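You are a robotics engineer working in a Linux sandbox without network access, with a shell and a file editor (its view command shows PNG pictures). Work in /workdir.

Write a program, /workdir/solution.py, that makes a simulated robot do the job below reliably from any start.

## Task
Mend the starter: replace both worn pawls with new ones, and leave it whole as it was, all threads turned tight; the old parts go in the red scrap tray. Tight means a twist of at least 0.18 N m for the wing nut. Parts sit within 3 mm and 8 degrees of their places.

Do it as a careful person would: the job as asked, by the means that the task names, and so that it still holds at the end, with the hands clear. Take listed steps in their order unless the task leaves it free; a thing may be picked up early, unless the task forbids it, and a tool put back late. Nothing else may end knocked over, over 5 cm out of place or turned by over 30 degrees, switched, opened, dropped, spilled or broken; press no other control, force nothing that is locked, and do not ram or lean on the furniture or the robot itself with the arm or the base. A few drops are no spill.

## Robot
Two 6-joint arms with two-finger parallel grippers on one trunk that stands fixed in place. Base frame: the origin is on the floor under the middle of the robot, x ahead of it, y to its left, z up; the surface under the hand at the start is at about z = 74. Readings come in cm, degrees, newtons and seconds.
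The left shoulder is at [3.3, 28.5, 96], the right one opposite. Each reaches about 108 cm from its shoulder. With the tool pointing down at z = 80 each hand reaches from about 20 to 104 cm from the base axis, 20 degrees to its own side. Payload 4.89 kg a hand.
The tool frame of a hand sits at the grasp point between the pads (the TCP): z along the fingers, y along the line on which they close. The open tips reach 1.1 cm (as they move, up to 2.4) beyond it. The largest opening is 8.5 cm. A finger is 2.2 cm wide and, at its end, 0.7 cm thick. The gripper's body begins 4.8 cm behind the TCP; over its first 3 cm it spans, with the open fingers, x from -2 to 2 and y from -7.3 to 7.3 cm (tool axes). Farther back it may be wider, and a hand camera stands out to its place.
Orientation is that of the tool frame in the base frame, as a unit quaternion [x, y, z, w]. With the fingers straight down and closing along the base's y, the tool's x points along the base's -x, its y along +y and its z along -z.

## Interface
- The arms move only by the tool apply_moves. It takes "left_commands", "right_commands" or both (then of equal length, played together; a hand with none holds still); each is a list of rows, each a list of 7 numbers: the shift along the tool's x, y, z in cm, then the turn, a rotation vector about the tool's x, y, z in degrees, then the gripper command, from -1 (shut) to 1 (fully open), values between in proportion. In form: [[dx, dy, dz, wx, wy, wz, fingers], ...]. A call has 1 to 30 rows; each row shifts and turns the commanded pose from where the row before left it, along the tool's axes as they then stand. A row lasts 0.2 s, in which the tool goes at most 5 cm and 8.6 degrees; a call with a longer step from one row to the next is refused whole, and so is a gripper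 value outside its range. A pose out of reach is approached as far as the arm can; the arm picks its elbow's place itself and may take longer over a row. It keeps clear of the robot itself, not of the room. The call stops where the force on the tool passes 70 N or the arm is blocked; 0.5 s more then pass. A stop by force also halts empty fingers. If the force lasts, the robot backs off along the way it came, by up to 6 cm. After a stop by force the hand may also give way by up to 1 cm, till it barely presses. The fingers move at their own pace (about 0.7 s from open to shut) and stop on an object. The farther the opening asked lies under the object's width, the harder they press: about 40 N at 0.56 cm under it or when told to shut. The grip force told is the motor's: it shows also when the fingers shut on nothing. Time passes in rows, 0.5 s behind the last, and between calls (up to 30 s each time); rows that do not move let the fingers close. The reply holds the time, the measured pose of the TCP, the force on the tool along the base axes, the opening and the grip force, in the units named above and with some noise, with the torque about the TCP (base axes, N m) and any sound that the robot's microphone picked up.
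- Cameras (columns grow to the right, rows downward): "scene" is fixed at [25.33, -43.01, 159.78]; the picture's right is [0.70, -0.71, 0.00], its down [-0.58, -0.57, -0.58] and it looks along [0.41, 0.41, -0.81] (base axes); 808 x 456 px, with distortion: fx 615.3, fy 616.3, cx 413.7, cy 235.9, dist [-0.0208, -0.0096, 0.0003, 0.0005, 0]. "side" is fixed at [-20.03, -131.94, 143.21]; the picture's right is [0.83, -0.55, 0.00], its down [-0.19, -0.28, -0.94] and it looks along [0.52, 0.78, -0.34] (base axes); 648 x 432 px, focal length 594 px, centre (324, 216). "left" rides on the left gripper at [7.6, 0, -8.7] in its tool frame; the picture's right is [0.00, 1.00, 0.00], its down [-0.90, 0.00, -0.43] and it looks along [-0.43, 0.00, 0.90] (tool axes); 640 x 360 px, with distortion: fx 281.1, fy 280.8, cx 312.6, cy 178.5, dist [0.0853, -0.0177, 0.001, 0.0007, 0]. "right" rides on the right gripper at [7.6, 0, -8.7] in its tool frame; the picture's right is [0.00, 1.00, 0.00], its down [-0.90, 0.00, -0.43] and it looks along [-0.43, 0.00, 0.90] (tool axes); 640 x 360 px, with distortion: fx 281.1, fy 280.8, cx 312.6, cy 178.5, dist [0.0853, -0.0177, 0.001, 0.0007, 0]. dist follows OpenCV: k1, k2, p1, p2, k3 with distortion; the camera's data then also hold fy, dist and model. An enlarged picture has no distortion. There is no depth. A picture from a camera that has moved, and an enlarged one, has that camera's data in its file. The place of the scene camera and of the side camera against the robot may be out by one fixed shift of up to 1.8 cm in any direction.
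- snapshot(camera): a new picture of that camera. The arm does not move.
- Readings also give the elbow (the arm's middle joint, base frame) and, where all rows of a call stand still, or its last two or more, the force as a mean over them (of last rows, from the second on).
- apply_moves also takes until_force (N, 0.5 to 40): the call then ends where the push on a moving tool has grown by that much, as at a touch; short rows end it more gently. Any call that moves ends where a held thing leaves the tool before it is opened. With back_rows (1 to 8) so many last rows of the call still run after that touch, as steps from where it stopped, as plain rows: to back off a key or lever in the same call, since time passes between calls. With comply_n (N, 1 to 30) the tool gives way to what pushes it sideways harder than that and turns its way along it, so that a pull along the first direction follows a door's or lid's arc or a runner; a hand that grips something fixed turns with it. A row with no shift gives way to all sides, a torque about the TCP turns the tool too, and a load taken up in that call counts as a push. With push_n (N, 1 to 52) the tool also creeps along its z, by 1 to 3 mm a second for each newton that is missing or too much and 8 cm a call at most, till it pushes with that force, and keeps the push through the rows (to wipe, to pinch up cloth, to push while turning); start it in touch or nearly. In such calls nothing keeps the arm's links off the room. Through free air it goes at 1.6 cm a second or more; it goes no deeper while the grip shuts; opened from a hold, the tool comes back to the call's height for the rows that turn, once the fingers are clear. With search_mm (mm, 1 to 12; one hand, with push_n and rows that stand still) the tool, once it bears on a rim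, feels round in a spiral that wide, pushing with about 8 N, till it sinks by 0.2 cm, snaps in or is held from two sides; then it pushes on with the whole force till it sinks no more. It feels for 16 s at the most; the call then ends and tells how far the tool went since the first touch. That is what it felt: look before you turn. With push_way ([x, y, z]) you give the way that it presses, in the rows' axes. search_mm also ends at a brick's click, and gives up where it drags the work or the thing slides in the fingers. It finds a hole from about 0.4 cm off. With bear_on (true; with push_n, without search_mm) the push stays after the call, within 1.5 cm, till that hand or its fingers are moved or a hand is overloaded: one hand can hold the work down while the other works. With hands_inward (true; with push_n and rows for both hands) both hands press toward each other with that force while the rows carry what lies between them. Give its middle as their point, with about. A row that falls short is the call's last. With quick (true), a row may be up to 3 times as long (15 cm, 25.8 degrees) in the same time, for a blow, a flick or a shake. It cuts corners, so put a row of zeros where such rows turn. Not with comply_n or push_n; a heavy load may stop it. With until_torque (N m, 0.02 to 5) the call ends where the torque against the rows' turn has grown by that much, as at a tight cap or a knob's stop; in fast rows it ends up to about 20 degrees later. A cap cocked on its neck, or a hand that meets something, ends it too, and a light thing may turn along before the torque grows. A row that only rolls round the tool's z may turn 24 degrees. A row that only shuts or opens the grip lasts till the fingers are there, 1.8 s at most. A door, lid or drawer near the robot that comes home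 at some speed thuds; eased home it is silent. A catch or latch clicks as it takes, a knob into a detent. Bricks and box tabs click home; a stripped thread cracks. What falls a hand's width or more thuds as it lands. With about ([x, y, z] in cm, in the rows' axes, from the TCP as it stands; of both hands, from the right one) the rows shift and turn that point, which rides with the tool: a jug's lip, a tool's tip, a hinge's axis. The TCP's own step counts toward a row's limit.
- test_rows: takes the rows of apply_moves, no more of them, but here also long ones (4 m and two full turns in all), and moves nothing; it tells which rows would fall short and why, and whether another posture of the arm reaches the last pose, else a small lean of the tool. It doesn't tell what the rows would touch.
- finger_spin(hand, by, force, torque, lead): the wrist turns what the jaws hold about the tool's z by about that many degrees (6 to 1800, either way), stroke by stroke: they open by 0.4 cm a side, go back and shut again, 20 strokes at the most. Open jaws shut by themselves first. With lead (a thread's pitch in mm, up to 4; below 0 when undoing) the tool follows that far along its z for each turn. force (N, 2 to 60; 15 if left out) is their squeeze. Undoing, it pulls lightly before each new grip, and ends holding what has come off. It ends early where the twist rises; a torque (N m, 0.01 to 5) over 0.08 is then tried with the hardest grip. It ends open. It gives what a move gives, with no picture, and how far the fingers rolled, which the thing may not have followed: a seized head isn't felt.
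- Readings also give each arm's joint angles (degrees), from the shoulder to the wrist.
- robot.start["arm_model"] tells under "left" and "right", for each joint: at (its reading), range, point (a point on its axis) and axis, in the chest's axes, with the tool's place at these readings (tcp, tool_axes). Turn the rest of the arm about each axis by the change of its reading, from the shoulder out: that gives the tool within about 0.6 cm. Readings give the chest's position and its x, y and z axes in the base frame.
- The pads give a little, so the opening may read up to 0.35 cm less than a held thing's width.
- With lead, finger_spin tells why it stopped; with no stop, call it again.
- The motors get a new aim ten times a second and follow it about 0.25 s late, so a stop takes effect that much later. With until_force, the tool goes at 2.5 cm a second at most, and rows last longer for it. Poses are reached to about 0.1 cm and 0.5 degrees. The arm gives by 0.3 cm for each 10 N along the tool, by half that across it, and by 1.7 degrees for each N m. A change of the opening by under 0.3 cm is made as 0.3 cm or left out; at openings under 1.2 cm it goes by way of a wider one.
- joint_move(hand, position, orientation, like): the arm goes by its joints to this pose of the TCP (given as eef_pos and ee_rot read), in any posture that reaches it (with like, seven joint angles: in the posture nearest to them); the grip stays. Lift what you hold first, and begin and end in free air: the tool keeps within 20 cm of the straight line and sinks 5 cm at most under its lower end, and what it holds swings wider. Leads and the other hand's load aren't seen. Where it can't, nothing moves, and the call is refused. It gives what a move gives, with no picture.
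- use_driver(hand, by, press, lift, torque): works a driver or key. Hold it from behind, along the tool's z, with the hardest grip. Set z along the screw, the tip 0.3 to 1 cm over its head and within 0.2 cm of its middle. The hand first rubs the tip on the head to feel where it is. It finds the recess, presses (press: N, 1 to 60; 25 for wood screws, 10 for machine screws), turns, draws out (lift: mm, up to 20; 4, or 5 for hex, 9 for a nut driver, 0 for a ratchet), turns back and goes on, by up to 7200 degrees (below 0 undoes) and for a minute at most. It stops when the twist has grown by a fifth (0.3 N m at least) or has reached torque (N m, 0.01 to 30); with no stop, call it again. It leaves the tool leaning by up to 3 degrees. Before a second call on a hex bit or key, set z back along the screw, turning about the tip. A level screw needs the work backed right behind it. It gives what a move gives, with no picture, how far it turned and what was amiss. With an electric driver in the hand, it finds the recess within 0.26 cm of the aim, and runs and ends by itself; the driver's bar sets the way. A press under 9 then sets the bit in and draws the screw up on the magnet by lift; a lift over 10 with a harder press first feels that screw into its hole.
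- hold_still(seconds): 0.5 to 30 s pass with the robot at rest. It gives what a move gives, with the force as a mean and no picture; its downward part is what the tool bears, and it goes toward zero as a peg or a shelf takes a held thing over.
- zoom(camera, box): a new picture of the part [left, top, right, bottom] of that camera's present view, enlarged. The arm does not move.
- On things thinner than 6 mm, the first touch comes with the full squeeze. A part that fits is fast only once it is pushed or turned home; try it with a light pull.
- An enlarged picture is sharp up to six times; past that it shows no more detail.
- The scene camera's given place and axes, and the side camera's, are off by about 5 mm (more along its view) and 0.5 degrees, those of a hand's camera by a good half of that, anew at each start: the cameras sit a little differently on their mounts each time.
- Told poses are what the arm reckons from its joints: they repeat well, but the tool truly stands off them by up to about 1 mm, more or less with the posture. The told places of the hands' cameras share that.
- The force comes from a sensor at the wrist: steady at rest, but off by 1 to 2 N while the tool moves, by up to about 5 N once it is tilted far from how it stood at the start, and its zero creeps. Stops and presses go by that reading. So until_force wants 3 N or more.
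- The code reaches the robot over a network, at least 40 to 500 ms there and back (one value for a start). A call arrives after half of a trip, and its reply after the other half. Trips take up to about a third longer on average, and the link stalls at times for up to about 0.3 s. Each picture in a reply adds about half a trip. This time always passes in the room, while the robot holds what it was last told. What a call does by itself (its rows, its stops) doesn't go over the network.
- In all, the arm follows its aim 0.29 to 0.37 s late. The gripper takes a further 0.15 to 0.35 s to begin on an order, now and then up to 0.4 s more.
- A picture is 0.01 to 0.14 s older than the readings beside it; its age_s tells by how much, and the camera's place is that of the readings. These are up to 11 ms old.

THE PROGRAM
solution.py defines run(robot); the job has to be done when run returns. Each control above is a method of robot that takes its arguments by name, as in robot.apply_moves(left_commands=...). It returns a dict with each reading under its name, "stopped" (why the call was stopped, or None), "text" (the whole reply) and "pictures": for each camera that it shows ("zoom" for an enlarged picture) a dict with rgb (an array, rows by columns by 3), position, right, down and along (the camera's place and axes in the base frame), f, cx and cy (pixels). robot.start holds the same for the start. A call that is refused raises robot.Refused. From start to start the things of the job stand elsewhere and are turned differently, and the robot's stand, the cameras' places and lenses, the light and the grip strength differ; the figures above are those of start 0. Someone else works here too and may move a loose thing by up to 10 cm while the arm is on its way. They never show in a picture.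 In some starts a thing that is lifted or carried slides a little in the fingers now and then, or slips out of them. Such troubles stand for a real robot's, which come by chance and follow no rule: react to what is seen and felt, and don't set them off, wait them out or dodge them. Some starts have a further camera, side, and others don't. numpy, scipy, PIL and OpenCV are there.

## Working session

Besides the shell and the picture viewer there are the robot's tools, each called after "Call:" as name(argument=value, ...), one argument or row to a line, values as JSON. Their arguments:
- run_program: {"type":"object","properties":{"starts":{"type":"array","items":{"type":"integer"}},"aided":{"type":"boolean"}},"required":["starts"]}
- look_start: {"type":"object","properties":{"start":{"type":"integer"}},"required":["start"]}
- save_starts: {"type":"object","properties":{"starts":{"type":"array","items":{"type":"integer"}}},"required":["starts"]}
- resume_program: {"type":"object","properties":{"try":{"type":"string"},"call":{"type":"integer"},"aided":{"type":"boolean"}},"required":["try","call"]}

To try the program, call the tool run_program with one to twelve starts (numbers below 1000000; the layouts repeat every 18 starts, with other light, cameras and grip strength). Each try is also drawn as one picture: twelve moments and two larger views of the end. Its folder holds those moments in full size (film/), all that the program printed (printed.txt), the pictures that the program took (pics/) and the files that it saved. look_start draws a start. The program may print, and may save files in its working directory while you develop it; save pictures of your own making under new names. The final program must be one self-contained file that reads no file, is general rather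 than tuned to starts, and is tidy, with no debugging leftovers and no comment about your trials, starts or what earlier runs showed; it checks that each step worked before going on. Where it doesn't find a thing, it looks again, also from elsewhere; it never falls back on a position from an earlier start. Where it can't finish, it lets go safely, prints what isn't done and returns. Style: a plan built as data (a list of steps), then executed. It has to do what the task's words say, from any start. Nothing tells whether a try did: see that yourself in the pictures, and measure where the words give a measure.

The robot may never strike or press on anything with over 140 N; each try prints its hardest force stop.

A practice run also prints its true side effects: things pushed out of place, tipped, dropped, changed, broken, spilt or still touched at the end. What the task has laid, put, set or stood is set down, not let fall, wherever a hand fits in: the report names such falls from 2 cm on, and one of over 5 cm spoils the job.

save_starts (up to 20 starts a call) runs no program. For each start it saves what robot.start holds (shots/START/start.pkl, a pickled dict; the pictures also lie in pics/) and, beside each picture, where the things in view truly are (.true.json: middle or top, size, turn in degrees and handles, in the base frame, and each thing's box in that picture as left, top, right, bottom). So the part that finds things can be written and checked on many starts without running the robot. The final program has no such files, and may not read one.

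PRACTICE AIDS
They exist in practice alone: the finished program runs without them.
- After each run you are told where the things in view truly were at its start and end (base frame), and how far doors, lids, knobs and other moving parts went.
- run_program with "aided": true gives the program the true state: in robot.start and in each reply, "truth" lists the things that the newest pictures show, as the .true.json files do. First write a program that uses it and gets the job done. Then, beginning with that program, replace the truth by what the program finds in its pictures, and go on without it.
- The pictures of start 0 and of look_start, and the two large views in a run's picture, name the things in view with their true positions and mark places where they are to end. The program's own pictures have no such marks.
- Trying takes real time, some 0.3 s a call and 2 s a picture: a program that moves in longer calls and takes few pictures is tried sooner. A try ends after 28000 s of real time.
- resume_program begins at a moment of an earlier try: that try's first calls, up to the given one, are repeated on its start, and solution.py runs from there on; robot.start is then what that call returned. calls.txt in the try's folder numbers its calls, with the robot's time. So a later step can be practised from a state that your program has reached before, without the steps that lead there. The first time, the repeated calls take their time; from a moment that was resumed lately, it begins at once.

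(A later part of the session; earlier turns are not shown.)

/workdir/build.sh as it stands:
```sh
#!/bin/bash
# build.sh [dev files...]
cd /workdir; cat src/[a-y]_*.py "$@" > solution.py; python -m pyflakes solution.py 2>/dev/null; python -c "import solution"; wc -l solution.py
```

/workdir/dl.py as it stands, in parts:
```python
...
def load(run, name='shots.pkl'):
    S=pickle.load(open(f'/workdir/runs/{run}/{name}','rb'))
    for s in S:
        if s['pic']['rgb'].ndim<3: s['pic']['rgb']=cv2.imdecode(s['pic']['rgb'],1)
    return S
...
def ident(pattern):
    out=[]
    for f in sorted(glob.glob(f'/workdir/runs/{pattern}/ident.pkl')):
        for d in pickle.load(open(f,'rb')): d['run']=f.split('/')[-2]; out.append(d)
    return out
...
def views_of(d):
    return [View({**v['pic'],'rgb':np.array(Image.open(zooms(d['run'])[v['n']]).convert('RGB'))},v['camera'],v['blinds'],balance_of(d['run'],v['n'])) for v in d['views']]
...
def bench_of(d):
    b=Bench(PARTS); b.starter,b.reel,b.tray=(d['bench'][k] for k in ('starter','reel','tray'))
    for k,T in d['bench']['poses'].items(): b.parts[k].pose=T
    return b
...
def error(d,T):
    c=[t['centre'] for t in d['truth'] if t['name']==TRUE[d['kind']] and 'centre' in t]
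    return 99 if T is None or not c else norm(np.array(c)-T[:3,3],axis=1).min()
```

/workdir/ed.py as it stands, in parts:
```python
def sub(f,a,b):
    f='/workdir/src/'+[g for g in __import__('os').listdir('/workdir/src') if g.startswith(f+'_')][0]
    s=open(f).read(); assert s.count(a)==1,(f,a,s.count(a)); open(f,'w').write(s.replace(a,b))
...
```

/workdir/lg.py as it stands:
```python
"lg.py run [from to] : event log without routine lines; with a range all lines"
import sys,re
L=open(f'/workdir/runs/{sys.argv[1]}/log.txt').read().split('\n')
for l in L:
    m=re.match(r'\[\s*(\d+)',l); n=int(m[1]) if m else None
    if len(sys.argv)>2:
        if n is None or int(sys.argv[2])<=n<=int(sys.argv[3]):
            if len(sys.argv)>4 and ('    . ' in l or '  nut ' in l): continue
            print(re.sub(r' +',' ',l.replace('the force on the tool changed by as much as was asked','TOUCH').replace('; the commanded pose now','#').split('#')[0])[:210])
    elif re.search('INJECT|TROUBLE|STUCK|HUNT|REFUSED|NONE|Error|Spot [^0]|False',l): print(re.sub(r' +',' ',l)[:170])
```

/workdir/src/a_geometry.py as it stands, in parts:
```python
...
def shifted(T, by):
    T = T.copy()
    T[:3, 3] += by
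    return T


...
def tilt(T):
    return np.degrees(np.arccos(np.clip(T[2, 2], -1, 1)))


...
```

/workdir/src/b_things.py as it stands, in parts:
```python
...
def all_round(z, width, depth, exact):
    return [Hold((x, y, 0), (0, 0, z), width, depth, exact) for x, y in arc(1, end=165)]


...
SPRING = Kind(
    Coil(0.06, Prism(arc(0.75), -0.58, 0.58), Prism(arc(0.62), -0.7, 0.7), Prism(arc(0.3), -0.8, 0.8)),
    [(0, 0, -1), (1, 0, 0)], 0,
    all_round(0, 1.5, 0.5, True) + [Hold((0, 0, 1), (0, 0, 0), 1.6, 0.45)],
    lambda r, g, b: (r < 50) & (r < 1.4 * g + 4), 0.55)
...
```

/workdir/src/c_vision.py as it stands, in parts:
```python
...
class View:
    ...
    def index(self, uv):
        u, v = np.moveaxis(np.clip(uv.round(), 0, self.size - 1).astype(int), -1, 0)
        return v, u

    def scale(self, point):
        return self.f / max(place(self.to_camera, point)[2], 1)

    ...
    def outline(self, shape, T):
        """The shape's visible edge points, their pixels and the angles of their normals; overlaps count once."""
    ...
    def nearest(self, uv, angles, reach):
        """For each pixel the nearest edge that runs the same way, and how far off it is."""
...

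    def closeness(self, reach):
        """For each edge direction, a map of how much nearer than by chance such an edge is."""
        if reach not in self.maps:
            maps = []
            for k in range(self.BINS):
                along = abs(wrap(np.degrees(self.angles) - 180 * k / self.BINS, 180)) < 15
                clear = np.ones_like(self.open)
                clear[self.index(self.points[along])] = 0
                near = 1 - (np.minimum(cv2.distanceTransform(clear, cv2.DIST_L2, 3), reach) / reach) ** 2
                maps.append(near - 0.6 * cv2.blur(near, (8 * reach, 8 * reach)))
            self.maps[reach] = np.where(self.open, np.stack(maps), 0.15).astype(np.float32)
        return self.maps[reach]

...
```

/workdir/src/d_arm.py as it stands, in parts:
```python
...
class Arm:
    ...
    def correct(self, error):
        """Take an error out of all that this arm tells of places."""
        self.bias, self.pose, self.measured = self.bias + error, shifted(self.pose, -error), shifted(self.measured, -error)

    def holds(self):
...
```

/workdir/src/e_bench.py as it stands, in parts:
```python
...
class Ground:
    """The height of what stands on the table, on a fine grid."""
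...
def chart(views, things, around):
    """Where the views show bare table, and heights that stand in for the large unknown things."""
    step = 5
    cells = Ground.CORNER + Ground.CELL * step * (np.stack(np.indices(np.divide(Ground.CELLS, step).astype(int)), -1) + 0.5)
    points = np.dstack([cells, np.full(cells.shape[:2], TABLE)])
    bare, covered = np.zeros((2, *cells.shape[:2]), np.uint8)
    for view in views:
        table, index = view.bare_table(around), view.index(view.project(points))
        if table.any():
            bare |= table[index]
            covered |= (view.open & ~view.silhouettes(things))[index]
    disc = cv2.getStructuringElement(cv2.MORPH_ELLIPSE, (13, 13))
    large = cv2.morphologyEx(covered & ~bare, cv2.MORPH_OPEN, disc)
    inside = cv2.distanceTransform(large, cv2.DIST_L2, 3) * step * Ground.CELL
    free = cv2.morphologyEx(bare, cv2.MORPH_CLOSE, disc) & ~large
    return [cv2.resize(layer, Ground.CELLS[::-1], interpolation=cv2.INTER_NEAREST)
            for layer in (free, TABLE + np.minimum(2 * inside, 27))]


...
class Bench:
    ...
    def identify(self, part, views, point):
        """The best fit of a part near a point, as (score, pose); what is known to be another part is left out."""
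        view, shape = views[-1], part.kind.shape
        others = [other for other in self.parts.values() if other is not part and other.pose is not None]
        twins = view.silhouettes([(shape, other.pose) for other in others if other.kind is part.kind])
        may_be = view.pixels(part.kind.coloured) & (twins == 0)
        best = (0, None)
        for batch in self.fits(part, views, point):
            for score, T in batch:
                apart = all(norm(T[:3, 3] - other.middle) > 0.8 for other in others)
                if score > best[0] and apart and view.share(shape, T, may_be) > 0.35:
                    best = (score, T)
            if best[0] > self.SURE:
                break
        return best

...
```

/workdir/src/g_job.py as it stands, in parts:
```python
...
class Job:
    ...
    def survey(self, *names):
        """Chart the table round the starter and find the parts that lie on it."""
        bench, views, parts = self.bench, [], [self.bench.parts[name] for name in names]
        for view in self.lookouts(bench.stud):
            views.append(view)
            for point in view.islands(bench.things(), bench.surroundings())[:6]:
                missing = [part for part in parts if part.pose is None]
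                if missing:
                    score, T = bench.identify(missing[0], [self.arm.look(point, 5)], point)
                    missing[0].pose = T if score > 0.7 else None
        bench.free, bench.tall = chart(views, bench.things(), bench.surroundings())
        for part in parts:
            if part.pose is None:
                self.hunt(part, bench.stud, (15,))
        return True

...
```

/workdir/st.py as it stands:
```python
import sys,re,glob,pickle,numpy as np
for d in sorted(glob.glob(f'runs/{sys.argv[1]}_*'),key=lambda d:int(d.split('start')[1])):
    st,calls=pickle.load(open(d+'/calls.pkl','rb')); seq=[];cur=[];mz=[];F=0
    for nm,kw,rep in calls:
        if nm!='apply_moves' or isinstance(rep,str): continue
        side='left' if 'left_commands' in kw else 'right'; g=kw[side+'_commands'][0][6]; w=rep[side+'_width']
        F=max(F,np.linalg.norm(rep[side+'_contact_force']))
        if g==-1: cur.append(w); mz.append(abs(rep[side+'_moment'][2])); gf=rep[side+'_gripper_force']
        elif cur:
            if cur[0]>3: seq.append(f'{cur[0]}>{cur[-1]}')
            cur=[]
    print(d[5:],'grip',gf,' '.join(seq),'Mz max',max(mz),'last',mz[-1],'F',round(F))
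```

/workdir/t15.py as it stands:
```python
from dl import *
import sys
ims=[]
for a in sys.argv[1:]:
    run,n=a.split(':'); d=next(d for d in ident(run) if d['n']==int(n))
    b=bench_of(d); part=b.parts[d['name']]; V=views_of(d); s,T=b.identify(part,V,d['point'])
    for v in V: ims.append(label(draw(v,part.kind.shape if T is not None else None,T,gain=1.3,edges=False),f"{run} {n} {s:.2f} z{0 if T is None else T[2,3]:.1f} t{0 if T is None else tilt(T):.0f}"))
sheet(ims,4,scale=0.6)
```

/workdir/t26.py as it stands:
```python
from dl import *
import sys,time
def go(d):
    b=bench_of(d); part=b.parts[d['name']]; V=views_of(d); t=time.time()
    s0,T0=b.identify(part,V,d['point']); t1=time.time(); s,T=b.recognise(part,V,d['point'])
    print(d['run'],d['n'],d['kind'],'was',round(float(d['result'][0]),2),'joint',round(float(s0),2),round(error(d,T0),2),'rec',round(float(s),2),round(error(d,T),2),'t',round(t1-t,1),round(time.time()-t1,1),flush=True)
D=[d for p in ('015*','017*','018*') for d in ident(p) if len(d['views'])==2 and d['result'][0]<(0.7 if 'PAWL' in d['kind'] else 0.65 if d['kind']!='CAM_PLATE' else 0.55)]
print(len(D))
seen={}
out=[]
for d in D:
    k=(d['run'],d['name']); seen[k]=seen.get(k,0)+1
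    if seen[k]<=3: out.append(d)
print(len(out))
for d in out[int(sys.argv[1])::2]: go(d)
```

View /workdir/pics/m.png

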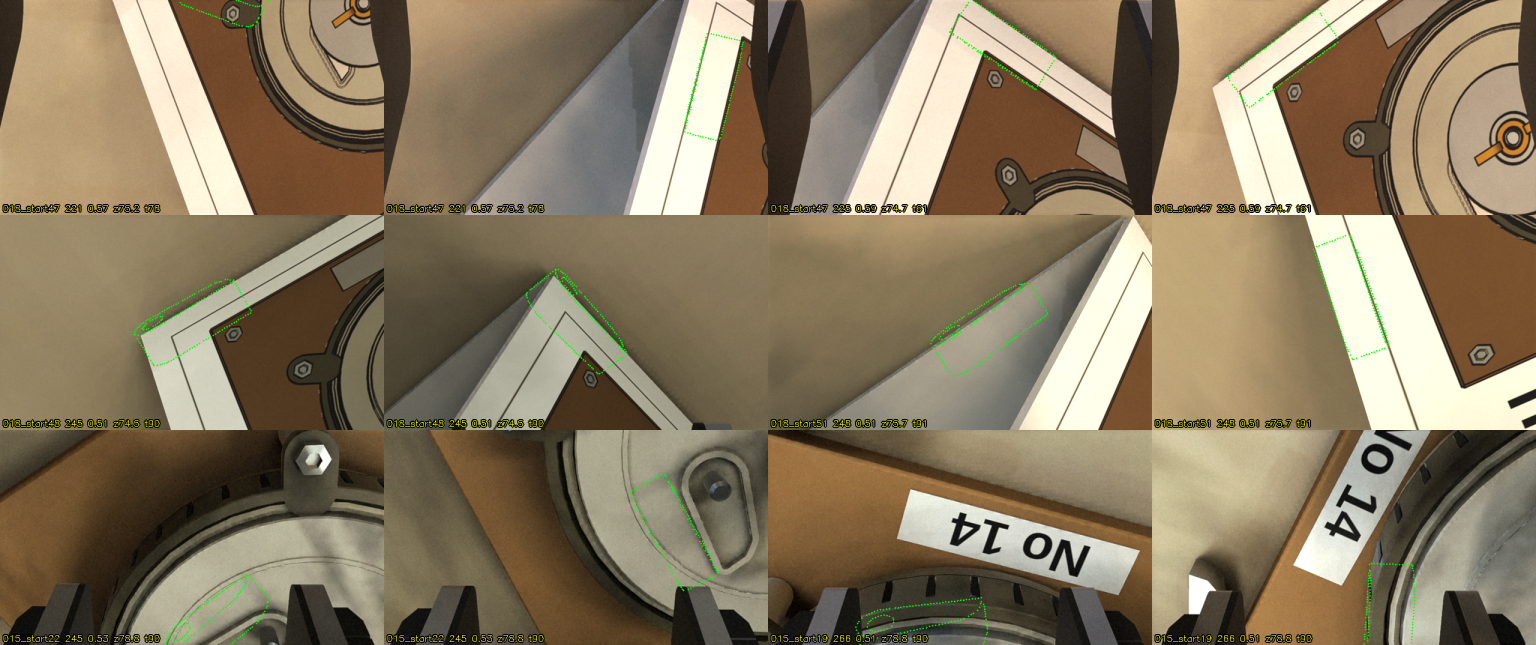

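```bash
cd /workdir; cat > t27.py <<'EOF'
from dl import *
import sys,time,scipy.linalg
def weakest(views,shape,T):
    out=[]
    A=np.zeros((2,2));B=np.eye(2)*1e-6
    r=[]
    for view in views:
        p,uv,ang=view.outline(shape,T); sh=view.open[view.index(uv)]>0
        uv,ang=uv[sh],ang[sh]
        if len(uv)<10: continue
        off=view.nearest(uv,ang,max(2,round(0.05*view.scale(T[:3,3]))))[1]
        n=np.c_[np.cos(ang),np.sin(ang)]
        r.append(scipy.linalg.eigh(n[off<1].T@n[off<1],n.T@n+1e-3*np.eye(2))[0][0])
    return np.mean(r) if r else 0
rng=np.random.default_rng(0)
D=[d for p in ('015*','017*','018*') for d in ident(p) if 'PAWL' in d['kind'] and d['result'][1] is not None and d['result'][0]>0.45]
D=[d for d in D if d['result'][0]<0.8 or tilt(d['result'][1])>20 or rng.random()<0.1][int(sys.argv[1])::2]
R=[]
for d in D:
    b=bench_of(d); part=b.parts[d['name']]; V=views_of(d); s,T=d['result']
    e=error(d,T); R.append((len(V),e<(0.4 if len(V)==2 else 2),round(float(s),2),round(float(weakest(V,part.kind.shape,T)),2),round(tilt(T)),f"{d['run']}:{d['n']}",round(e,1)))
pickle.dump(R,open(f'o{sys.argv[1]}.pkl','wb'))
EOF
export OMP_NUM_THREADS=1; (timeout 560 python t27.py 0 > o0.txt 2>&1 &) ; timeout 560 python t27.py 1 > o1.txt 2>&1; sleep 8; cat o0.txt o1.txt; python - <<'EOF'
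import pickle
R=pickle.load(open('/workdir/o0.pkl','rb'))+pickle.load(open('/workdir/o1.pkl','rb'))
for nv in (1,2):
    t=sorted([r for r in R if r[0]==nv and r[1]],key=lambda r:r[3]); f=sorted([r for r in R if r[0]==nv and not r[1] and r[6]<90],key=lambda r:-r[2])
    print(nv,'true',len(t),[r[2:] for r in t[:8]]); print(nv,'false',len(f),[r[2:] for r in f[:16]])
EOF
```

```text
1 true 11 [(0.8, 0.7, 0, '015_start19:17', np.float64(0.1)), (0.75, 0.73, 0, '015_start19:16', np.float64(0.2)), (0.77, 0.74, 90, '015_start18:322', np.float64(0.2)), (0.79, 0.75, 0, '018_start41:18', np.float64(0.2)), (0.78, 0.86, 97, '015_start18:331', np.float64(0.3)), (0.93, 0.87, 180, '015_start19:270', np.float64(0.1)), (0.96, 0.92, 0, '015_start24:16', np.float64(0.1)), (0.94, 0.94, 90, '015_start28:266', np.float64(0.3))]
1 false 36 [(0.82, 0.86, 114, '018_start43:387', np.float64(7.4)), (0.79, 0.0, 105, '018_start47:16', np.float64(24.9)), (0.77, 0.69, 102, '018_start48:17', np.float64(24.9)), (0.73, 0.5, 66, '018_start43:380', np.float64(7.3)), (0.73, 0.01, 106, '018_start51:17', np.float64(22.2)), (0.72, 0.0, 67, '018_start43:372', np.float64(7.4)), (0.72, 0.0, 67, '018_start43:370', np.float64(7.5)), (0.71, 0.01, 118, '018_start43:276', np.float64(7.1)), (0.7, 0.0, 66, '018_start43:277', np.float64(7.9)), (0.69, 0.0, 114, '018_start43:368', np.float64(7.8)), (0.66, 0.54, 0, '015_start18:334', np.float64(9.9)), (0.66, 0.0, 110, '018_start43:305', np.float64(5.1)), (0.65, 0.49, 90, '018_start43:248', np.float64(29.4)), (0.63, 0.0, 109, '018_start43:307', np.float64(7.2)), (0.62, 0.13, 103, '018_start44:18', np.float64(34.8)), (0.61, 0.42, 90, '018_start43:274', np.float64(29.1))]
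2 true 88 [(0.58, 0.16, 90, '015_start25:220', np.float64(0.3)), (0.45, 0.36, 180, '018_start43:238', np.float64(0.1)), (0.75, 0.6, 0, '018_start43:202', np.float64(0.1)), (0.87, 0.65, 90, '015_start25:224', np.float64(0.2)), (0.79, 0.71, 0, '015_start22:173', np.float64(0.1)), (0.87, 0.74, 0, '018_start52:211', np.float64(0.1)), (0.86, 0.75, 90, '015_start23:272', np.float64(0.1)), (0.88, 0.77, 90, '015_start18:275', np.float64(0.1))]
2 false 8 [(0.59, 0.25, 61, '018_start47:225', np.float64(15.9)), (0.57, 0.15, 78, '018_start47:221', np.float64(17.3)), (0.53, 0.36, 90, '015_start22:245', np.float64(15.3)), (0.51, 0.06, 90, '015_start19:266', np.float64(7.3)), (0.51, 0.27, 90, '018_start48:245', np.float64(22.5)), (0.51, 0.02, 91, '018_start51:248', np.float64(21.4)), (0.47, 0.08, 107, '018_start47:217', np.float64(21.5)), (0.47, 0.27, 90, '018_start48:241', np.float64(22.5))]
```

```bash
cd /workdir; sed -e "s/'PAWL' in d\['kind'\]/'PAWL' not in d['kind']/" -e "s/d\['result'\]\[0\]<0.8 or tilt(d\['result'\]\[1\])>20 or rng.random()<0.1/d['result'][0]<0.62 or rng.random()<0.3/" -e "s/f\"{d\['run'\]}:{d\['n'\]}\"/f\"{d['kind'][:3]} {d['run']}:{d['n']}\"/" -e "s/round(e,1)/round(float(e),1)/" t27.py > t28.py
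export OMP_NUM_THREADS=1; (timeout 560 python t28.py 0 > o0.txt 2>&1 &) ; timeout 560 python t28.py 1 > o1.txt 2>&1; sleep 8; cat o0.txt o1.txt; python - <<'EOF'
import pickle
R=pickle.load(open('/workdir/o0.pkl','rb'))+pickle.load(open('/workdir/o1.pkl','rb'))
for k in ('SPR','WIN','CAM'):
  for nv in (1,2):
    Q=[r for r in R if r[5].startswith(k) and r[0]==nv]
    t=sorted([r for r in Q if r[1]],key=lambda r:r[3]); f=sorted([r for r in Q if not r[1] and r[6]<90],key=lambda r:-r[2])
    print(k,nv,'true',len(t),[r[2:] for r in t[:4]]); print('  false',len(f),[r[2:] for r in f[:4]])
EOF
python t15.py 018_start47:16 018_start48:17 018_start51:17 018_start44:18
```

```text
SPR 1 true 22 [(0.46, 0.14, 90, 'SPR 015_start33:153', 0.1), (0.5, 0.16, 90, 'SPR 015_start33:267', 0.1), (0.48, 0.16, 90, 'SPR 015_start33:376', 0.1), (0.5, 0.18, 90, 'SPR 015_start33:254', 0.1)]
  false 56 [(0.67, 0.53, 90, 'SPR 015_start33:309', 17.7), (0.66, 0.28, 0, 'SPR 018_start49:349', 2.3), (0.64, 0.49, 90, 'SPR 015_start33:275', 19.3), (0.63, 0.27, 0, 'SPR 018_start49:192', 2.1)]
SPR 2 true 52 [(0.52, 0.38, 90, 'SPR 015_start18:428', 0.2), (0.46, 0.4, 90, 'SPR 015_start21:326', 0.1), (0.46, 0.41, 90, 'SPR 015_start21:322', 0.1), (0.49, 0.42, 90, 'SPR 015_start21:165', 0.1)]
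  false 1 [(0.5, 0.22, 90, 'SPR 015_start33:471', 15.9)]
WIN 1 true 0 []
  false 0 []
WIN 2 true 49 [(0.84, 0.79, 0, 'WIN 015_start22:371', 0.1), (0.88, 0.8, 0, 'WIN 015_start22:43', 0.0), (0.82, 0.8, 0, 'WIN 018_start49:134', 0.1), (0.89, 0.82, 0, 'WIN 015_start18:490', 0.1)]
  false 0 []
CAM 1 true 1 [(0.82, 0.74, 0, 'CAM 017_start36:262', 0.2)]
  false 0 []
CAM 2 true 33 [(0.57, 0.61, 17, 'CAM 015_start25:165', 0.2), (0.57, 0.63, 17, 'CAM 015_start25:326', 0.1), (0.74, 0.68, 0, 'CAM 017_start35:277', 0.1), (0.73, 0.69, 0, 'CAM 015_start22:314', 0.1)]
  false 0 []
```

View /workdir/pics/m.png

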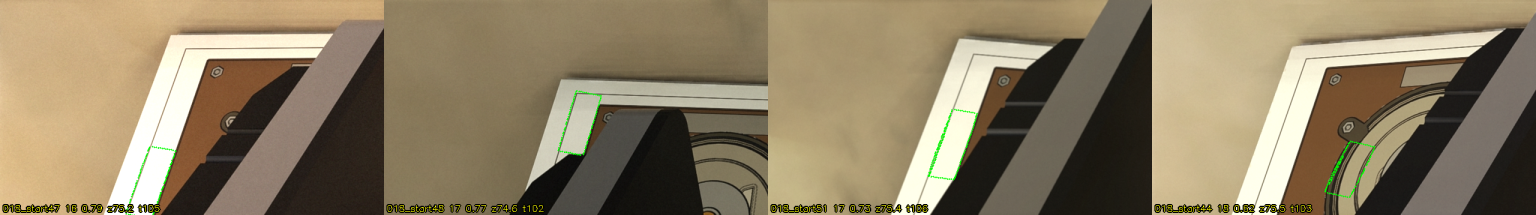

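```bash
cd /workdir; cat ed.py; python - <<'EOF'
from ed import *
sub('c','''    def closeness(self, reach):''','''    def all_round(self, shape, T):
        """The share of a shape's edges that is found in the direction that fares worst; mere stripes get none."""
        _, uv, angles = self.outline(shape, T)
        normals = np.c_[np.cos(angles), np.sin(angles)] * self.open[self.index(uv)][:, None]
        found = normals[self.nearest(uv, angles, max(2, round(0.05 * self.scale(T[:3, 3]))))[1] < 1]
        return np.linalg.eigvals(inv(normals.T @ normals + 1e-3 * np.eye(2)) @ found.T @ found).real.min()

    def closeness(self, reach):''')
sub('e','''                    best = (score, T)
''','''                    whole = part.kind is SPRING or np.mean([each.all_round(shape, T) for each in views]) > 0.3
                    best = (score, T) if whole else best
''')
sub('g','''missing[0].pose = T if score > 0.7 else None''','''missing[0].pose = T if score > 0.7 and abs(T[2, 2]) > 0.98 else None''')
EOF
awk 'length>120{print FILENAME": "FNR": "length}' src/[a-y]_*.py
export OMP_NUM_THREADS=1; (timeout 560 python t26.py 0 > o0.txt 2>&1 &) ; timeout 560 python t26.py 1 > o1.txt 2>&1; sleep 8; cat o0.txt o1.txt | sort | grep -v SPRING | cut -c1-80
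```

```text
def sub(f,a,b):
    f='/workdir/src/'+[g for g in __import__('os').listdir('/workdir/src') if g.startswith(f+'_')][0]
    s=open(f).read(); assert s.count(a)==1,(f,a,s.count(a)); open(f,'w').write(s.replace(a,b))
def between(f,a,b,new):
    "replace from the start of a up to (not including) b"
    f='/workdir/src/'+[g for g in __import__('os').listdir('/workdir/src') if g.startswith(f+'_')][0]
    s=open(f).read(); assert s.count(a)==1,(f,a,s.count(a)); i=s.index(a); j=s.index(b,i+1) if b else len(s)
    open(f,'w').write(s[:i]+new+s[j:])
src/d_arm.py: 46: 123
src/e_bench.py: 44: 124
015_start18 318 NEW_PAWL was 0.27 joint 0.0 99 rec 0.0 99 t 3.7 6.7
015_start19 224 NEW_PAWL was 0.12 joint 0.0 99 rec 0.0 99 t 3.1 6.4
015_start19 266 NEW_PAWL was 0.51 joint 0.44 7.42 rec 0.44 7.42 t 4.6 7.9
015_start20 240 NEW_PAWL was 0.1 joint 0.0 99 rec 0.0 99 t 3.4 6.5
015_start21 132 WING_NUT was 0.3 joint 0.0 99 rec 0.0 99 t 4.7 8.8
015_start22 245 NEW_PAWL was 0.53 joint 0.53 15.35 rec 0.53 15.35 t 4.2 7.9
015_start23 208 WORN_PAWL was 0.0 joint 0.0 99 rec 0.0 99 t 4.3 8.4
015_start25 220 WORN_PAWL was 0.58 joint 0.82 0.1 rec 0.82 0.1 t 2.3 2.1
015_start28 247 NEW_PAWL was 0.42 joint 0.53 3.25 rec 0.53 3.25 t 4.3 8.6
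015_start28 256 NEW_PAWL was 0.33 joint 0.0 99 rec 0.0 99 t 4.7 8.9
017_start34 261 CAM_PLATE was 0.04 joint 0.0 99 rec 0.0 99 t 1.8 3.7
017_start36 258 CAM_PLATE was 0.06 joint 0.0 99 rec 0.0 99 t 2.1 3.9
017_start41 326 WING_NUT was 0.0 joint 0.0 99 rec 0.0 99 t 3.1 5.5
017_start42 258 CAM_PLATE was 0.21 joint 0.0 99 rec 0.0 99 t 2.0 3.9
018_start43 238 WORN_PAWL was 0.45 joint 0.45 0.08 rec 0.83 0.13 t 3.7 4.6
018_start43 257 WORN_PAWL was 0.29 joint 0.23 28.94 rec 0.23 28.94 t 4.2 7.5
018_start43 282 WORN_PAWL was 0.0 joint 0.0 99 rec 0.0 99 t 4.2 8.7
018_start44 245 NEW_PAWL was 0.19 joint 0.0 99 rec 0.0 99 t 3.1 6.2
018_start47 217 NEW_PAWL was 0.47 joint 0.0 99 rec 0.0 99 t 3.2 6.1
018_start47 221 NEW_PAWL was 0.57 joint 0.0 99 rec 0.0 99 t 3.3 6.5
018_start47 225 NEW_PAWL was 0.59 joint 0.0 99 rec 0.0 99 t 3.2 6.5
018_start48 241 NEW_PAWL was 0.47 joint 0.4 22.53 rec 0.4 22.53 t 3.1 6.3
018_start48 245 NEW_PAWL was 0.51 joint 0.48 22.5 rec 0.48 22.5 t 3.2 5.0
018_start51 194 WORN_PAWL was 0.0 joint 0.0 99 rec 0.0 99 t 3.5 7.3
018_start51 248 NEW_PAWL was 0.51 joint 0.0 99 rec 0.0 99 t 3.0 6.0
018_start51 357 WING_NUT was 0.0 joint 0.0 99 rec 0.0 99 t 5.3 8.9
41
41
79
79
```

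```bash
cd /workdir; python - <<'EOF'
from ed import *
sub('d','''        self.bias, self.pose, self.measured = self.bias + error, shifted(self.pose, -error), shifted(self.measured, -error)
''','''        self.bias = self.bias + error
        self.pose, self.measured = shifted(self.pose, -error), shifted(self.measured, -error)
''')
sub('e','''    cells = Ground.CORNER + Ground.CELL * step * (np.stack(np.indices(np.divide(Ground.CELLS, step).astype(int)), -1) + 0.5)
''','''    cells = Ground.CORNER + Ground.CELL * step * (np.dstack(np.indices(np.floor_divide(Ground.CELLS, step))) + 0.5)
''')
EOF
awk 'length>120{print FILENAME": "FNR": "length}' src/[a-y]_*.py; ./build.sh src/z_dev.py src/z_inject.py; python -c "
import numpy as np
a=np.stack(np.indices((3,4)),-1); print((a==np.dstack(np.indices(np.floor_divide((15,20),5)))).all())"; df -h /workdir | tail -1
```

```text
1704 solution.py
True
/dev/vda        252G  4.9G   77G   6% /
```

Call:
run_program(
  starts=[43,44,49,47,48,54,55,56,57,58,59,60],
  aided=true,
)

```text
start 43: the program ran to its end; ended at 920 s after 427 calls; force stops 0; side effects: none; picture: runs/022_start43/film.png
truly, at the start (base frame, cm): new pawl middle [70.5, -22.2, 74.5], turned 171.0 degrees; new pawl middle [75.2, -45.2, 74.5], turned -164.0 degrees; cam plate middle [85.5, -10.0, 80.0], turned -90.0 degrees; brake spring middle [85.5, -10.0, 81.4], turned -90.0 degrees; wing nut middle [85.5, -10.0, 83.2], turned -90.0 degrees; worn pawl middle [86.5, -12.5, 78.8], turned -90.0 degrees; worn pawl middle [84.5, -7.5, 78.8], turned 90.0 degrees; red scrap tray top [99.2, 16.6, 74.4], turned -82.0 degrees
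truly, at the end (base frame, cm): new pawl middle [86.5, -12.5, 78.8], turned -90.0 degrees; new pawl middle [84.5, -7.5, 78.8], turned 90.0 degrees; cam plate middle [85.5, -10.0, 80.0], turned -31.0 degrees; brake spring middle [85.5, -9.9, 81.4], turned -33.0 degrees; wing nut middle [85.5, -10.0, 83.2], turned 133.0 degrees; worn pawl middle [99.1, 15.0, 74.9], turned -178.0 degrees; worn pawl middle [96.6, 17.7, 74.9], turned 0.0 degrees; red scrap tray top [99.2, 16.6, 74.4], turned -82.0 degrees
scrap the second worn pawl: it slipped out of the fingers
Done: new pawls fitted, worn pawls in the tray, wing nut tight.
calls 427 time 919.7 cpu 76

start 44: the program ran to its end; ended at 895 s after 463 calls; force stops 0; side effects: none; picture: runs/022_start44/film.png
truly, at the start (base frame, cm): new pawl middle [73.4, -27.4, 74.5], turned -16.0 degrees; new pawl middle [62.8, -7.6, 74.5], turned -144.0 degrees; cam plate middle [80.5, -10.0, 80.0], turned -90.0 degrees; brake spring middle [80.5, -10.0, 81.4], turned -90.0 degrees; wing nut middle [80.5, -10.0, 83.2], turned -90.0 degrees; worn pawl middle [81.5, -12.5, 78.8], turned -90.0 degrees; red scrap tray top [80.9, 23.3, 74.4], turned -114.0 degrees
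truly, at the end (base frame, cm): new pawl middle [81.6, -12.5, 78.8], turned -89.0 degrees; new pawl middle [79.4, -7.5, 78.8], turned 90.0 degrees; cam plate middle [80.5, -10.0, 80.0], turned -48.0 degrees; brake spring middle [80.5, -10.0, 81.4], turned 57.0 degrees; wing nut middle [80.5, -10.0, 83.2], turned 136.0 degrees; worn pawl middle [79.7, 20.6, 74.9], turned -138.0 degrees; worn pawl middle [82.1, 26.1, 74.9], turned -127.0 degrees; red scrap tray top [80.9, 23.3, 74.4], turned -114.0 degrees
put on the spring: it slipped out of the fingers
Done: new pawls fitted, worn pawls in the tray, wing nut tight.
calls 463 time 895.1 cpu 97

start 49: the program ran to its end; ended at 1060 s after 501 calls; force stops 0; side effects: none; picture: runs/022_start49/film.png
truly, at the start (base frame, cm): new pawl middle [64.5, -4.7, 74.5], turned 140.0 degrees; new pawl middle [52.6, -3.8, 74.5], turned 19.0 degrees; cam plate middle [65.5, 10.0, 80.0], turned -90.0 degrees; brake spring middle [65.5, 10.0, 81.4], turned -90.0 degrees; wing nut middle [65.5, 10.0, 83.2], turned -90.0 degrees; worn pawl middle [66.5, 7.5, 78.8], turned -90.0 degrees; worn pawl middle [64.5, 12.5, 78.8], turned 90.0 degrees; red scrap tray top [59.8, 38.1, 74.4], turned -78.0 degrees; scrap tray middle [59.8, 38.1, 75.5], turned -78.0 degrees; leaflet middle [92.2, 5.5, 87.3], turned -82.0 degrees
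truly, at the end (base frame, cm): new pawl middle [64.5, 12.5, 78.8], turned 91.0 degrees; new pawl middle [66.5, 7.5, 78.8], turned -90.0 degrees; cam plate middle [65.5, 10.0, 80.0], turned -33.0 degrees; brake spring middle [65.5, 9.9, 81.4], turned -166.0 degrees; wing nut middle [65.5, 10.0, 83.2], turned 102.0 degrees; worn pawl middle [60.4, 35.2, 74.9], turned -28.0 degrees; worn pawl middle [59.1, 41.0, 74.9], turned -31.0 degrees; red scrap tray top [59.8, 38.1, 74.4], turned -78.0 degrees; scrap tray middle [59.8, 38.1, 75.5], turned -78.0 degrees
take off the spring: it slipped out of the fingers
scrap the second worn pawl: it slipped out of the fingers
scrap the second worn pawl: it is caught and cannot be lifted
put on the cam plate: it slipped out of the fingers
Done: new pawls fitted, worn pawls in the tray, wing nut tight.
calls 501 time 1060.3 cpu 117

start 47: the program ran to its end; ended at 869 s after 443 calls; force stops 0; side effects: none; picture: runs/022_start47/film.png
truly, at the start (base frame, cm): new pawl middle [89.0, -19.2, 74.5], turned 147.0 degrees; new pawl middle [74.7, -12.8, 74.5], turned -14.0 degrees; cam plate middle [85.5, -5.0, 80.0], turned -90.0 degrees; brake spring middle [85.5, -5.0, 81.4], turned -90.0 degrees; wing nut middle [85.5, -5.0, 83.2], turned -90.0 degrees; worn pawl middle [86.5, -7.5, 78.8], turned -90.0 degrees; worn pawl middle [84.5, -2.5, 78.8], turned 90.0 degrees; red scrap tray top [87.7, 15.6, 74.4], turned -108.0 degrees
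truly, at the end (base frame, cm): new pawl middle [84.5, -2.6, 78.8], turned 90.0 degrees; new pawl middle [86.6, -7.5, 78.8], turned -90.0 degrees; cam plate middle [85.5, -5.0, 80.0], turned -24.0 degrees; brake spring middle [85.6, -5.0, 81.4], turned -34.0 degrees; wing nut middle [85.5, -5.0, 83.2], turned 138.0 degrees; worn pawl middle [87.3, 14.2, 74.9], turned -144.0 degrees; worn pawl middle [87.0, 9.8, 74.9], turned 91.0 degrees; red scrap tray top [87.7, 15.6, 74.4], turned -108.0 degrees
scrap the second worn pawl: it slipped out of the fingers
put on the cam plate: it slipped out of the fingers
Done: new pawls fitted, worn pawls in the tray, wing nut tight.
calls 443 time 869.1 cpu 71

start 48: the program ran to its end; ended at 877 s after 460 calls; force stops 0; side effects: none; picture: runs/022_start48/film.png
truly, at the start (base frame, cm): new pawl middle [57.2, -15.8, 74.5], turned 53.0 degrees; new pawl middle [59.0, -32.8, 74.5], turned -112.0 degrees; cam plate middle [65.5, 0.0, 80.0], turned -90.0 degrees; brake spring middle [65.5, 0.0, 81.4], turned -90.0 degrees; wing nut middle [65.5, 0.0, 83.2], turned -90.0 degrees; worn pawl middle [66.5, -2.5, 78.8], turned -90.0 degrees; worn pawl middle [64.5, 2.5, 78.8], turned 90.0 degrees; red scrap tray top [59.2, 25.5, 74.4], turned -63.0 degrees; scrap tray middle [59.2, 25.5, 75.5], turned -63.0 degrees; leaflet middle [89.5, -1.3, 87.3], turned -93.0 degrees
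truly, at the end (base frame, cm): new pawl middle [66.5, -2.5, 78.8], turned -90.0 degrees; new pawl middle [64.5, 2.5, 78.8], turned 90.0 degrees; cam plate middle [65.5, 0.0, 80.0], turned -35.0 degrees; brake spring middle [65.4, 0.0, 81.4], turned -40.0 degrees; wing nut middle [65.5, 0.0, 83.2], turned 143.0 degrees; worn pawl middle [60.5, 22.9, 74.9], turned -41.0 degrees; worn pawl middle [57.6, 28.8, 74.9], turned 138.0 degrees; red scrap tray top [59.2, 25.5, 74.4], turned -63.0 degrees; scrap tray middle [59.2, 25.5, 75.5], turned -63.0 degrees
scrap the second worn pawl: it slipped out of the fingers
fit the second new pawl: it slipped out of the fingers
put on the spring: it slipped out of the fingers
Done: new pawls fitted, worn pawls in the tray, wing nut tight.
calls 460 time 877.1 cpu 75

start 54: the program ran to its end; ended at 844 s after 439 calls; force stops 0; side effects: none; picture: runs/022_start54/film.png
truly, at the start (base frame, cm): new pawl middle [50.3, -25.5, 74.5], turned 15.0 degrees; new pawl middle [79.0, -20.4, 74.5], turned -110.0 degrees; cam plate middle [65.5, -5.0, 80.0], turned -90.0 degrees; brake spring middle [65.5, -5.0, 81.4], turned -90.0 degrees; wing nut middle [65.5, -5.0, 83.2], turned -90.0 degrees; worn pawl middle [66.5, -7.5, 78.8], turned -90.0 degrees; worn pawl middle [64.5, -2.5, 78.8], turned 90.0 degrees; red scrap tray top [64.7, 18.6, 74.4], turned -88.0 degrees; scrap tray middle [64.7, 18.6, 75.5], turned -88.0 degrees
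truly, at the end (base frame, cm): new pawl middle [66.5, -7.5, 78.8], turned -88.0 degrees; new pawl middle [64.4, -2.5, 78.8], turned 89.0 degrees; cam plate middle [65.5, -5.0, 80.0], turned -40.0 degrees; brake spring middle [65.4, -5.0, 81.4], turned -21.0 degrees; wing nut middle [65.5, -5.0, 83.2], turned 140.0 degrees; worn pawl middle [64.3, 14.6, 76.0], turned 171.0 degrees; red scrap tray top [64.7, 18.6, 74.4], turned -88.0 degrees; scrap tray middle [64.7, 18.6, 75.5], turned -88.0 degrees
scrap the second worn pawl: it slipped out of the fingers
scrap the second worn pawl: it slipped out of the fingers
Done: new pawls fitted, worn pawls in the tray, wing nut tight.
calls 439 time 844.0 cpu 69

start 55: the program ran to its end; ended at 996 s after 438 calls; force stops 0; side effects: none; picture: runs/022_start55/film.png
truly, at the start (base frame, cm): new pawl middle [68.9, -10.2, 74.5], turned 27.0 degrees; new pawl middle [65.1, -23.5, 74.5], turned 157.0 degrees; cam plate middle [80.5, 0.0, 80.0], turned -90.0 degrees; brake spring middle [80.5, 0.0, 81.4], turned -90.0 degrees; wing nut middle [80.5, 0.0, 83.2], turned -90.0 degrees; worn pawl middle [81.5, -2.5, 78.8], turned -90.0 degrees; worn pawl middle [79.5, 2.5, 78.8], turned 90.0 degrees; red scrap tray top [78.8, 31.8, 74.4], turned -102.0 degrees; scrap tray middle [78.8, 31.8, 75.5], turned -102.0 degrees; leaflet middle [101.3, -4.4, 87.3], turned -95.0 degrees
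truly, at the end (base frame, cm): new pawl middle [81.5, -2.5, 78.8], turned -89.0 degrees; new pawl middle [79.5, 2.4, 78.8], turned 90.0 degrees; cam plate middle [80.5, -0.1, 80.0], turned -35.0 degrees; brake spring middle [80.4, -0.1, 81.4], turned -20.0 degrees; wing nut middle [80.5, 0.0, 83.2], turned 101.0 degrees; worn pawl middle [78.2, 28.9, 74.9], turned 55.0 degrees; worn pawl middle [79.5, 34.7, 74.9], turned -120.0 degrees; red scrap tray top [78.8, 31.8, 74.4], turned -102.0 degrees
take off the wing nut: it slipped out of the fingers
take off the wing nut: it slipped out of the fingers
take off the spring: it slipped out of the fingers
Done: new pawls fitted, worn pawls in the tray, wing nut tight.
calls 438 time 996.2 cpu 77

start 56: the program ran to its end; ended at 963 s after 459 calls; force stops 0; side effects: none; picture: runs/022_start56/film.png
truly, at the start (base frame, cm): new pawl middle [51.1, -19.3, 74.5], turned -18.0 degrees; new pawl middle [76.1, -26.4, 74.5], turned 112.0 degrees; cam plate middle [75.5, -5.0, 80.0], turned -90.0 degrees; brake spring middle [75.5, -5.0, 81.4], turned -90.0 degrees; wing nut middle [75.5, -5.0, 83.2], turned -90.0 degrees; worn pawl middle [76.5, -7.5, 78.8], turned -90.0 degrees; worn pawl middle [74.5, -2.5, 78.8], turned 90.0 degrees; red scrap tray top [81.7, 22.6, 74.4], turned -115.0 degrees; scrap tray middle [81.7, 22.6, 75.5], turned -115.0 degrees
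truly, at the end (base frame, cm): new pawl middle [74.4, -2.5, 78.8], turned 91.0 degrees; new pawl middle [76.5, -7.5, 78.8], turned -89.0 degrees; cam plate middle [75.5, -5.0, 80.0], turned -42.0 degrees; brake spring middle [75.5, -4.9, 81.4], turned -25.0 degrees; wing nut middle [75.5, -5.0, 83.2], turned 141.0 degrees; worn pawl middle [80.3, 19.8, 74.9], turned 49.0 degrees; worn pawl middle [82.9, 25.4, 74.9], turned -128.0 degrees; red scrap tray top [81.7, 22.6, 74.4], turned -115.0 degrees
scrap the second worn pawl: it slipped out of the fingers
Done: new pawls fitted, worn pawls in the tray, wing nut tight.
calls 459 time 962.5 cpu 83

start 57: the program ran to its end; ended at 923 s after 461 calls; force stops 0; side effects: none; picture: runs/022_start57/film.png
truly, at the start (base frame, cm): new pawl middle [69.5, -7.2, 74.5], turned -44.0 degrees; new pawl middle [85.1, -6.8, 74.5], turned 54.0 degrees; cam plate middle [75.5, 10.0, 80.0], turned -90.0 degrees; brake spring middle [75.5, 10.0, 81.4], turned -90.0 degrees; wing nut middle [75.5, 10.0, 83.2], turned -90.0 degrees; worn pawl middle [76.5, 7.5, 78.8], turned -90.0 degrees; worn pawl middle [74.5, 12.5, 78.8], turned 90.0 degrees; red scrap tray top [69.4, 38.2, 74.4], turned -69.0 degrees; scrap tray middle [69.4, 38.2, 75.5], turned -69.0 degrees
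truly, at the end (base frame, cm): new pawl middle [74.4, 12.4, 78.8], turned 90.0 degrees; new pawl middle [76.5, 7.5, 78.8], turned -90.0 degrees; cam plate middle [75.5, 10.0, 80.0], turned -29.0 degrees; brake spring middle [75.5, 10.0, 81.4], turned -41.0 degrees; wing nut middle [75.5, 10.0, 83.2], turned -70.0 degrees; worn pawl middle [70.4, 35.3, 75.0], turned -173.0 degrees; worn pawl middle [68.3, 40.9, 74.9], turned 156.0 degrees; red scrap tray top [69.4, 38.2, 74.4], turned -69.0 degrees; scrap tray middle [69.4, 38.2, 75.5], turned -69.0 degrees
take off the wing nut: it slipped out of the fingers
take off the spring: it slipped out of the fingers
scrap the first worn pawl: it slipped out of the fingers
put on the spring: it slipped out of the fingers
Done: new pawls fitted, worn pawls in the tray, wing nut tight.
calls 461 time 922.9 cpu 98

start 58: the program ran to its end; ended at 938 s after 407 calls; force stops 0; side effects: none; picture: runs/022_start58/film.png
truly, at the start (base frame, cm): new pawl middle [68.1, -16.7, 74.5], turned 172.0 degrees; new pawl middle [78.1, -19.9, 74.5], turned -7.0 degrees; cam plate middle [75.5, 0.0, 80.0], turned -90.0 degrees; brake spring middle [75.5, 0.0, 81.4], turned -90.0 degrees; wing nut middle [75.5, 0.0, 83.2], turned -90.0 degrees; worn pawl middle [76.5, -2.5, 78.8], turned -90.0 degrees; worn pawl middle [74.5, 2.5, 78.8], turned 90.0 degrees; red scrap tray top [74.6, 24.5, 74.4], turned -60.0 degrees; scrap tray middle [74.6, 24.5, 75.5], turned -60.0 degrees
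truly, at the end (base frame, cm): new pawl middle [76.5, -2.5, 78.8], turned -90.0 degrees; new pawl middle [74.4, 2.5, 78.8], turned 90.0 degrees; cam plate middle [75.5, 0.0, 80.0], turned -24.0 degrees; brake spring middle [75.4, 0.0, 81.4], turned -46.0 degrees; wing nut middle [75.5, 0.0, 83.2], turned 146.0 degrees; worn pawl middle [76.1, 21.9, 74.9], turned -40.0 degrees; worn pawl middle [73.1, 27.1, 74.9], turned 144.0 degrees; red scrap tray top [74.6, 24.5, 74.4], turned -60.0 degrees; scrap tray middle [74.6, 24.5, 75.5], turned -60.0 degrees
take off the spring: it slipped out of the fingers
Done: new pawls fitted, worn pawls in the tray, wing nut tight.
calls 407 time 938.2 cpu 66

start 59: the program ran to its end; ended at 958 s after 484 calls; force stops 0; side effects: none; picture: runs/022_start59/film.png
truly, at the start (base frame, cm): new pawl middle [70.1, -3.0, 74.5], turned 146.0 degrees; new pawl middle [71.9, -8.8, 74.5], turned -32.0 degrees; cam plate middle [80.5, 10.0, 80.0], turned -90.0 degrees; brake spring middle [80.5, 10.0, 81.4], turned -90.0 degrees; wing nut middle [80.5, 10.0, 83.2], turned -90.0 degrees; worn pawl middle [81.5, 7.5, 78.8], turned -90.0 degrees; worn pawl middle [79.5, 12.5, 78.8], turned 90.0 degrees; red scrap tray top [70.6, 37.9, 74.4], turned -116.0 degrees; scrap tray middle [70.6, 37.9, 75.5], turned -116.0 degrees
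truly, at the end (base frame, cm): new pawl middle [81.6, 7.5, 78.8], turned -91.0 degrees; new pawl middle [79.5, 12.5, 78.8], turned 91.0 degrees; cam plate middle [80.5, 10.0, 80.0], turned -29.0 degrees; brake spring middle [80.4, 10.0, 81.4], turned 160.0 degrees; wing nut middle [80.5, 10.0, 83.2], turned 108.0 degrees; worn pawl middle [69.3, 35.1, 74.9], turned 61.0 degrees; worn pawl middle [71.9, 40.5, 74.9], turned -115.0 degrees; red scrap tray top [70.6, 37.9, 74.4], turned -116.0 degrees; scrap tray middle [70.6, 37.9, 75.5], turned -116.0 degrees
take off the spring: it slipped out of the fingers
fit the second new pawl: it slipped out of the fingers
Done: new pawls fitted, worn pawls in the tray, wing nut tight.
calls 484 time 958.3 cpu 109

start 60: the program ran to its end; ended at 971 s after 463 calls; force stops 0; side effects: none; picture: runs/022_start60/film.png
truly, at the start (base frame, cm): new pawl middle [58.8, -25.6, 74.5], turned 48.0 degrees; new pawl middle [52.6, -26.3, 74.5], turned 173.0 degrees; cam plate middle [70.5, -5.0, 80.0], turned -90.0 degrees; brake spring middle [70.5, -5.0, 81.4], turned -90.0 degrees; wing nut middle [70.5, -5.0, 83.2], turned -90.0 degrees; worn pawl middle [71.5, -7.5, 78.8], turned -90.0 degrees; worn pawl middle [69.5, -2.5, 78.8], turned 90.0 degrees; red scrap tray top [75.3, 20.6, 74.4], turned -107.0 degrees; scrap tray middle [75.3, 20.6, 75.5], turned -107.0 degrees
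truly, at the end (base frame, cm): new pawl middle [71.5, -7.5, 78.8], turned -90.0 degrees; new pawl middle [69.5, -2.5, 78.8], turned 90.0 degrees; cam plate middle [70.5, -5.0, 80.0], turned 121.0 degrees; brake spring middle [70.5, -5.0, 81.4], turned -27.0 degrees; wing nut middle [70.5, -5.0, 83.2], turned 139.0 degrees; worn pawl middle [74.5, 17.7, 74.9], turned 46.0 degrees; worn pawl middle [76.2, 23.5, 74.9], turned -129.0 degrees; red scrap tray top [75.3, 20.6, 74.4], turned -107.0 degrees
put on the cam plate: it slipped out of the fingers
put on the cam plate: it slipped out of the fingers
Done: new pawls fitted, worn pawls in the tray, wing nut tight.
calls 463 time 970.8 cpu 88
```

```bash
cd /workdir; ls runs | tail -12; python lg.py 022_start54; grep -n "worn" runs/022_start54/log.txt | grep -v "    \. " | cut -c1-220 | tail -30; python st.py 022
```

```text
022_start43
022_start44
022_start47
022_start48
022_start49
022_start54
022_start55
022_start56
022_start57
022_start58
022_start59
022_start60
[198 375] INJECT lift worn pawl [64.4 -2.46 82.49] yaw 179 tilt 0 from stud [-1.1 2.5 8.5]
[200 379] TROUBLE it slipped out of the fingers
[212 396] CHOOSE left Tray w 1.1 2.2 tool [62.86 -5.27 80.81] [-21.47 -0. ] held [0. 0. 2.11] False
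[219 415] INJECT carry worn pawl [64.11 14.63 78.3 ] yaw 170 tilt 90 from stud [-1.4 19.6 4.3]
[221 418] TROUBLE it slipped out of the fingers
167:[164   301] ===== find the worn pawls
170:[168   307] ===== scrap the first worn pawl
174:[173   321] identify worn pawl 2 at [66.5 -7.5 78.8] 0.84 [66.53 -7.49 78.72] yaw -0 tilt 0 | true [66.5, -7.5, 78.8] yaw 0.0 tilt 0 err [ 0.03  0.01 -0.08]
191:[189   355] identify worn pawl 2 at [64.8 15.6 74.9] 0.94 [64.79 15.65 74.93] yaw 43 tilt 0 | true [64.8, 15.7, 74.9] yaw 43.0 tilt 0 err [-0.01 -0.05  0.03]
192:[189   355] ===== scrap the second worn pawl
195:[193   363] identify worn pawl 2 at [64.5 -2.5 78.8] 0.84 [64.44 -2.45 78.72] yaw 179 tilt 0 | true [64.5, -2.5, 78.8] yaw 180.0 tilt 0 err [-0.06  0.05 -0.08]
202:[198   375] INJECT lift worn pawl [64.4  -2.46 82.49] yaw 179 tilt 0 from stud [-1.1  2.5  8.5]
212:[208   389] identify worn pawl 2 at [64.4 -2.5 78.8] 0.91 [62.84 -5.28 78.68] yaw 158 tilt 90 | true [62.9, -5.3, 78.7] yaw 249.0 tilt 90 err [-0.06  0.02 -0.02]
215:[212   396] identify worn pawl 2 at [62.8 -5.3 78.7] 0.92 [62.86 -5.27 78.7 ] yaw 159 tilt 90 | true [62.9, -5.3, 78.7] yaw 249.0 tilt 90 err [-0.04  0.03  0.  ]
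224:[219   415] INJECT carry worn pawl [64.11 14.63 78.3 ] yaw 170 tilt 90 from stud [-1.4 19.6  4.3]
233:[228   427] identify worn pawl 2 at [64.1 14.6 76.1] 0.86 [64.32 14.59 75.99] yaw 171 tilt 90 | true [64.3, 14.6, 76.0] yaw 261.0 tilt 90 err [ 0.02 -0.01 -0.01]
022_start43 grip 22.8 3.39>3.39 3.39>3.39 3.39>0.0 3.39>3.39 3.39>3.39 3.39>3.39 Mz max 0.51 last 0.37 F 5
022_start44 grip 25.8 3.41>3.41 3.41>3.41 3.41>3.41 3.41>3.41 Mz max 0.74 last 0.24 F 6
022_start47 grip 35.8 3.4>3.4 3.4>3.4 3.4>3.4 3.4>3.4 3.4>3.4 Mz max 0.45 last 0.29 F 6
022_start48 grip 30.9 3.4>3.4 3.4>3.4 3.4>3.4 3.4>3.4 3.19>3.19 3.4>3.4 Mz max 0.43 last 0.26 F 5
022_start49 grip 35.0 3.39>3.39 3.39>3.39 3.36>3.36 3.39>3.39 3.39>3.39 Mz max 0.43 last 0.24 F 15
022_start54 grip 35.7 3.4>3.4 3.4>3.4 3.4>3.4 3.4>3.4 Mz max 0.38 last 0.24 F 6
022_start55 grip 36.5 3.4>3.4 3.4>3.4 3.4>3.4 3.4>3.4 Mz max 0.41 last 0.28 F 7
022_start56 grip 27.4 6.43>6.33 3.4>3.4 3.4>3.4 3.4>3.4 3.4>3.4 3.4>3.4 6.24>6.24 Mz max 0.36 last 0.27 F 13
022_start57 grip 34.8 3.4>3.4 3.4>3.4 3.4>3.4 3.4>3.4 3.96>3.96 Mz max 0.32 last 0.25 F 5
022_start58 grip 35.1 3.4>3.4 3.4>3.4 3.4>3.35 3.4>3.4 Mz max 0.31 last 0.26 F 9
022_start59 grip 36.0 3.38>3.38 3.38>3.38 3.38>3.38 3.38>3.38 3.2>3.2 3.38>3.38 Mz max 0.54 last 0.24 F 5
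022_start60 grip 37.6 3.4>3.4 3.4>3.4 3.4>3.4 3.4>3.4 6.12>6.08 Mz max 0.44 last 0.27 F 6
```

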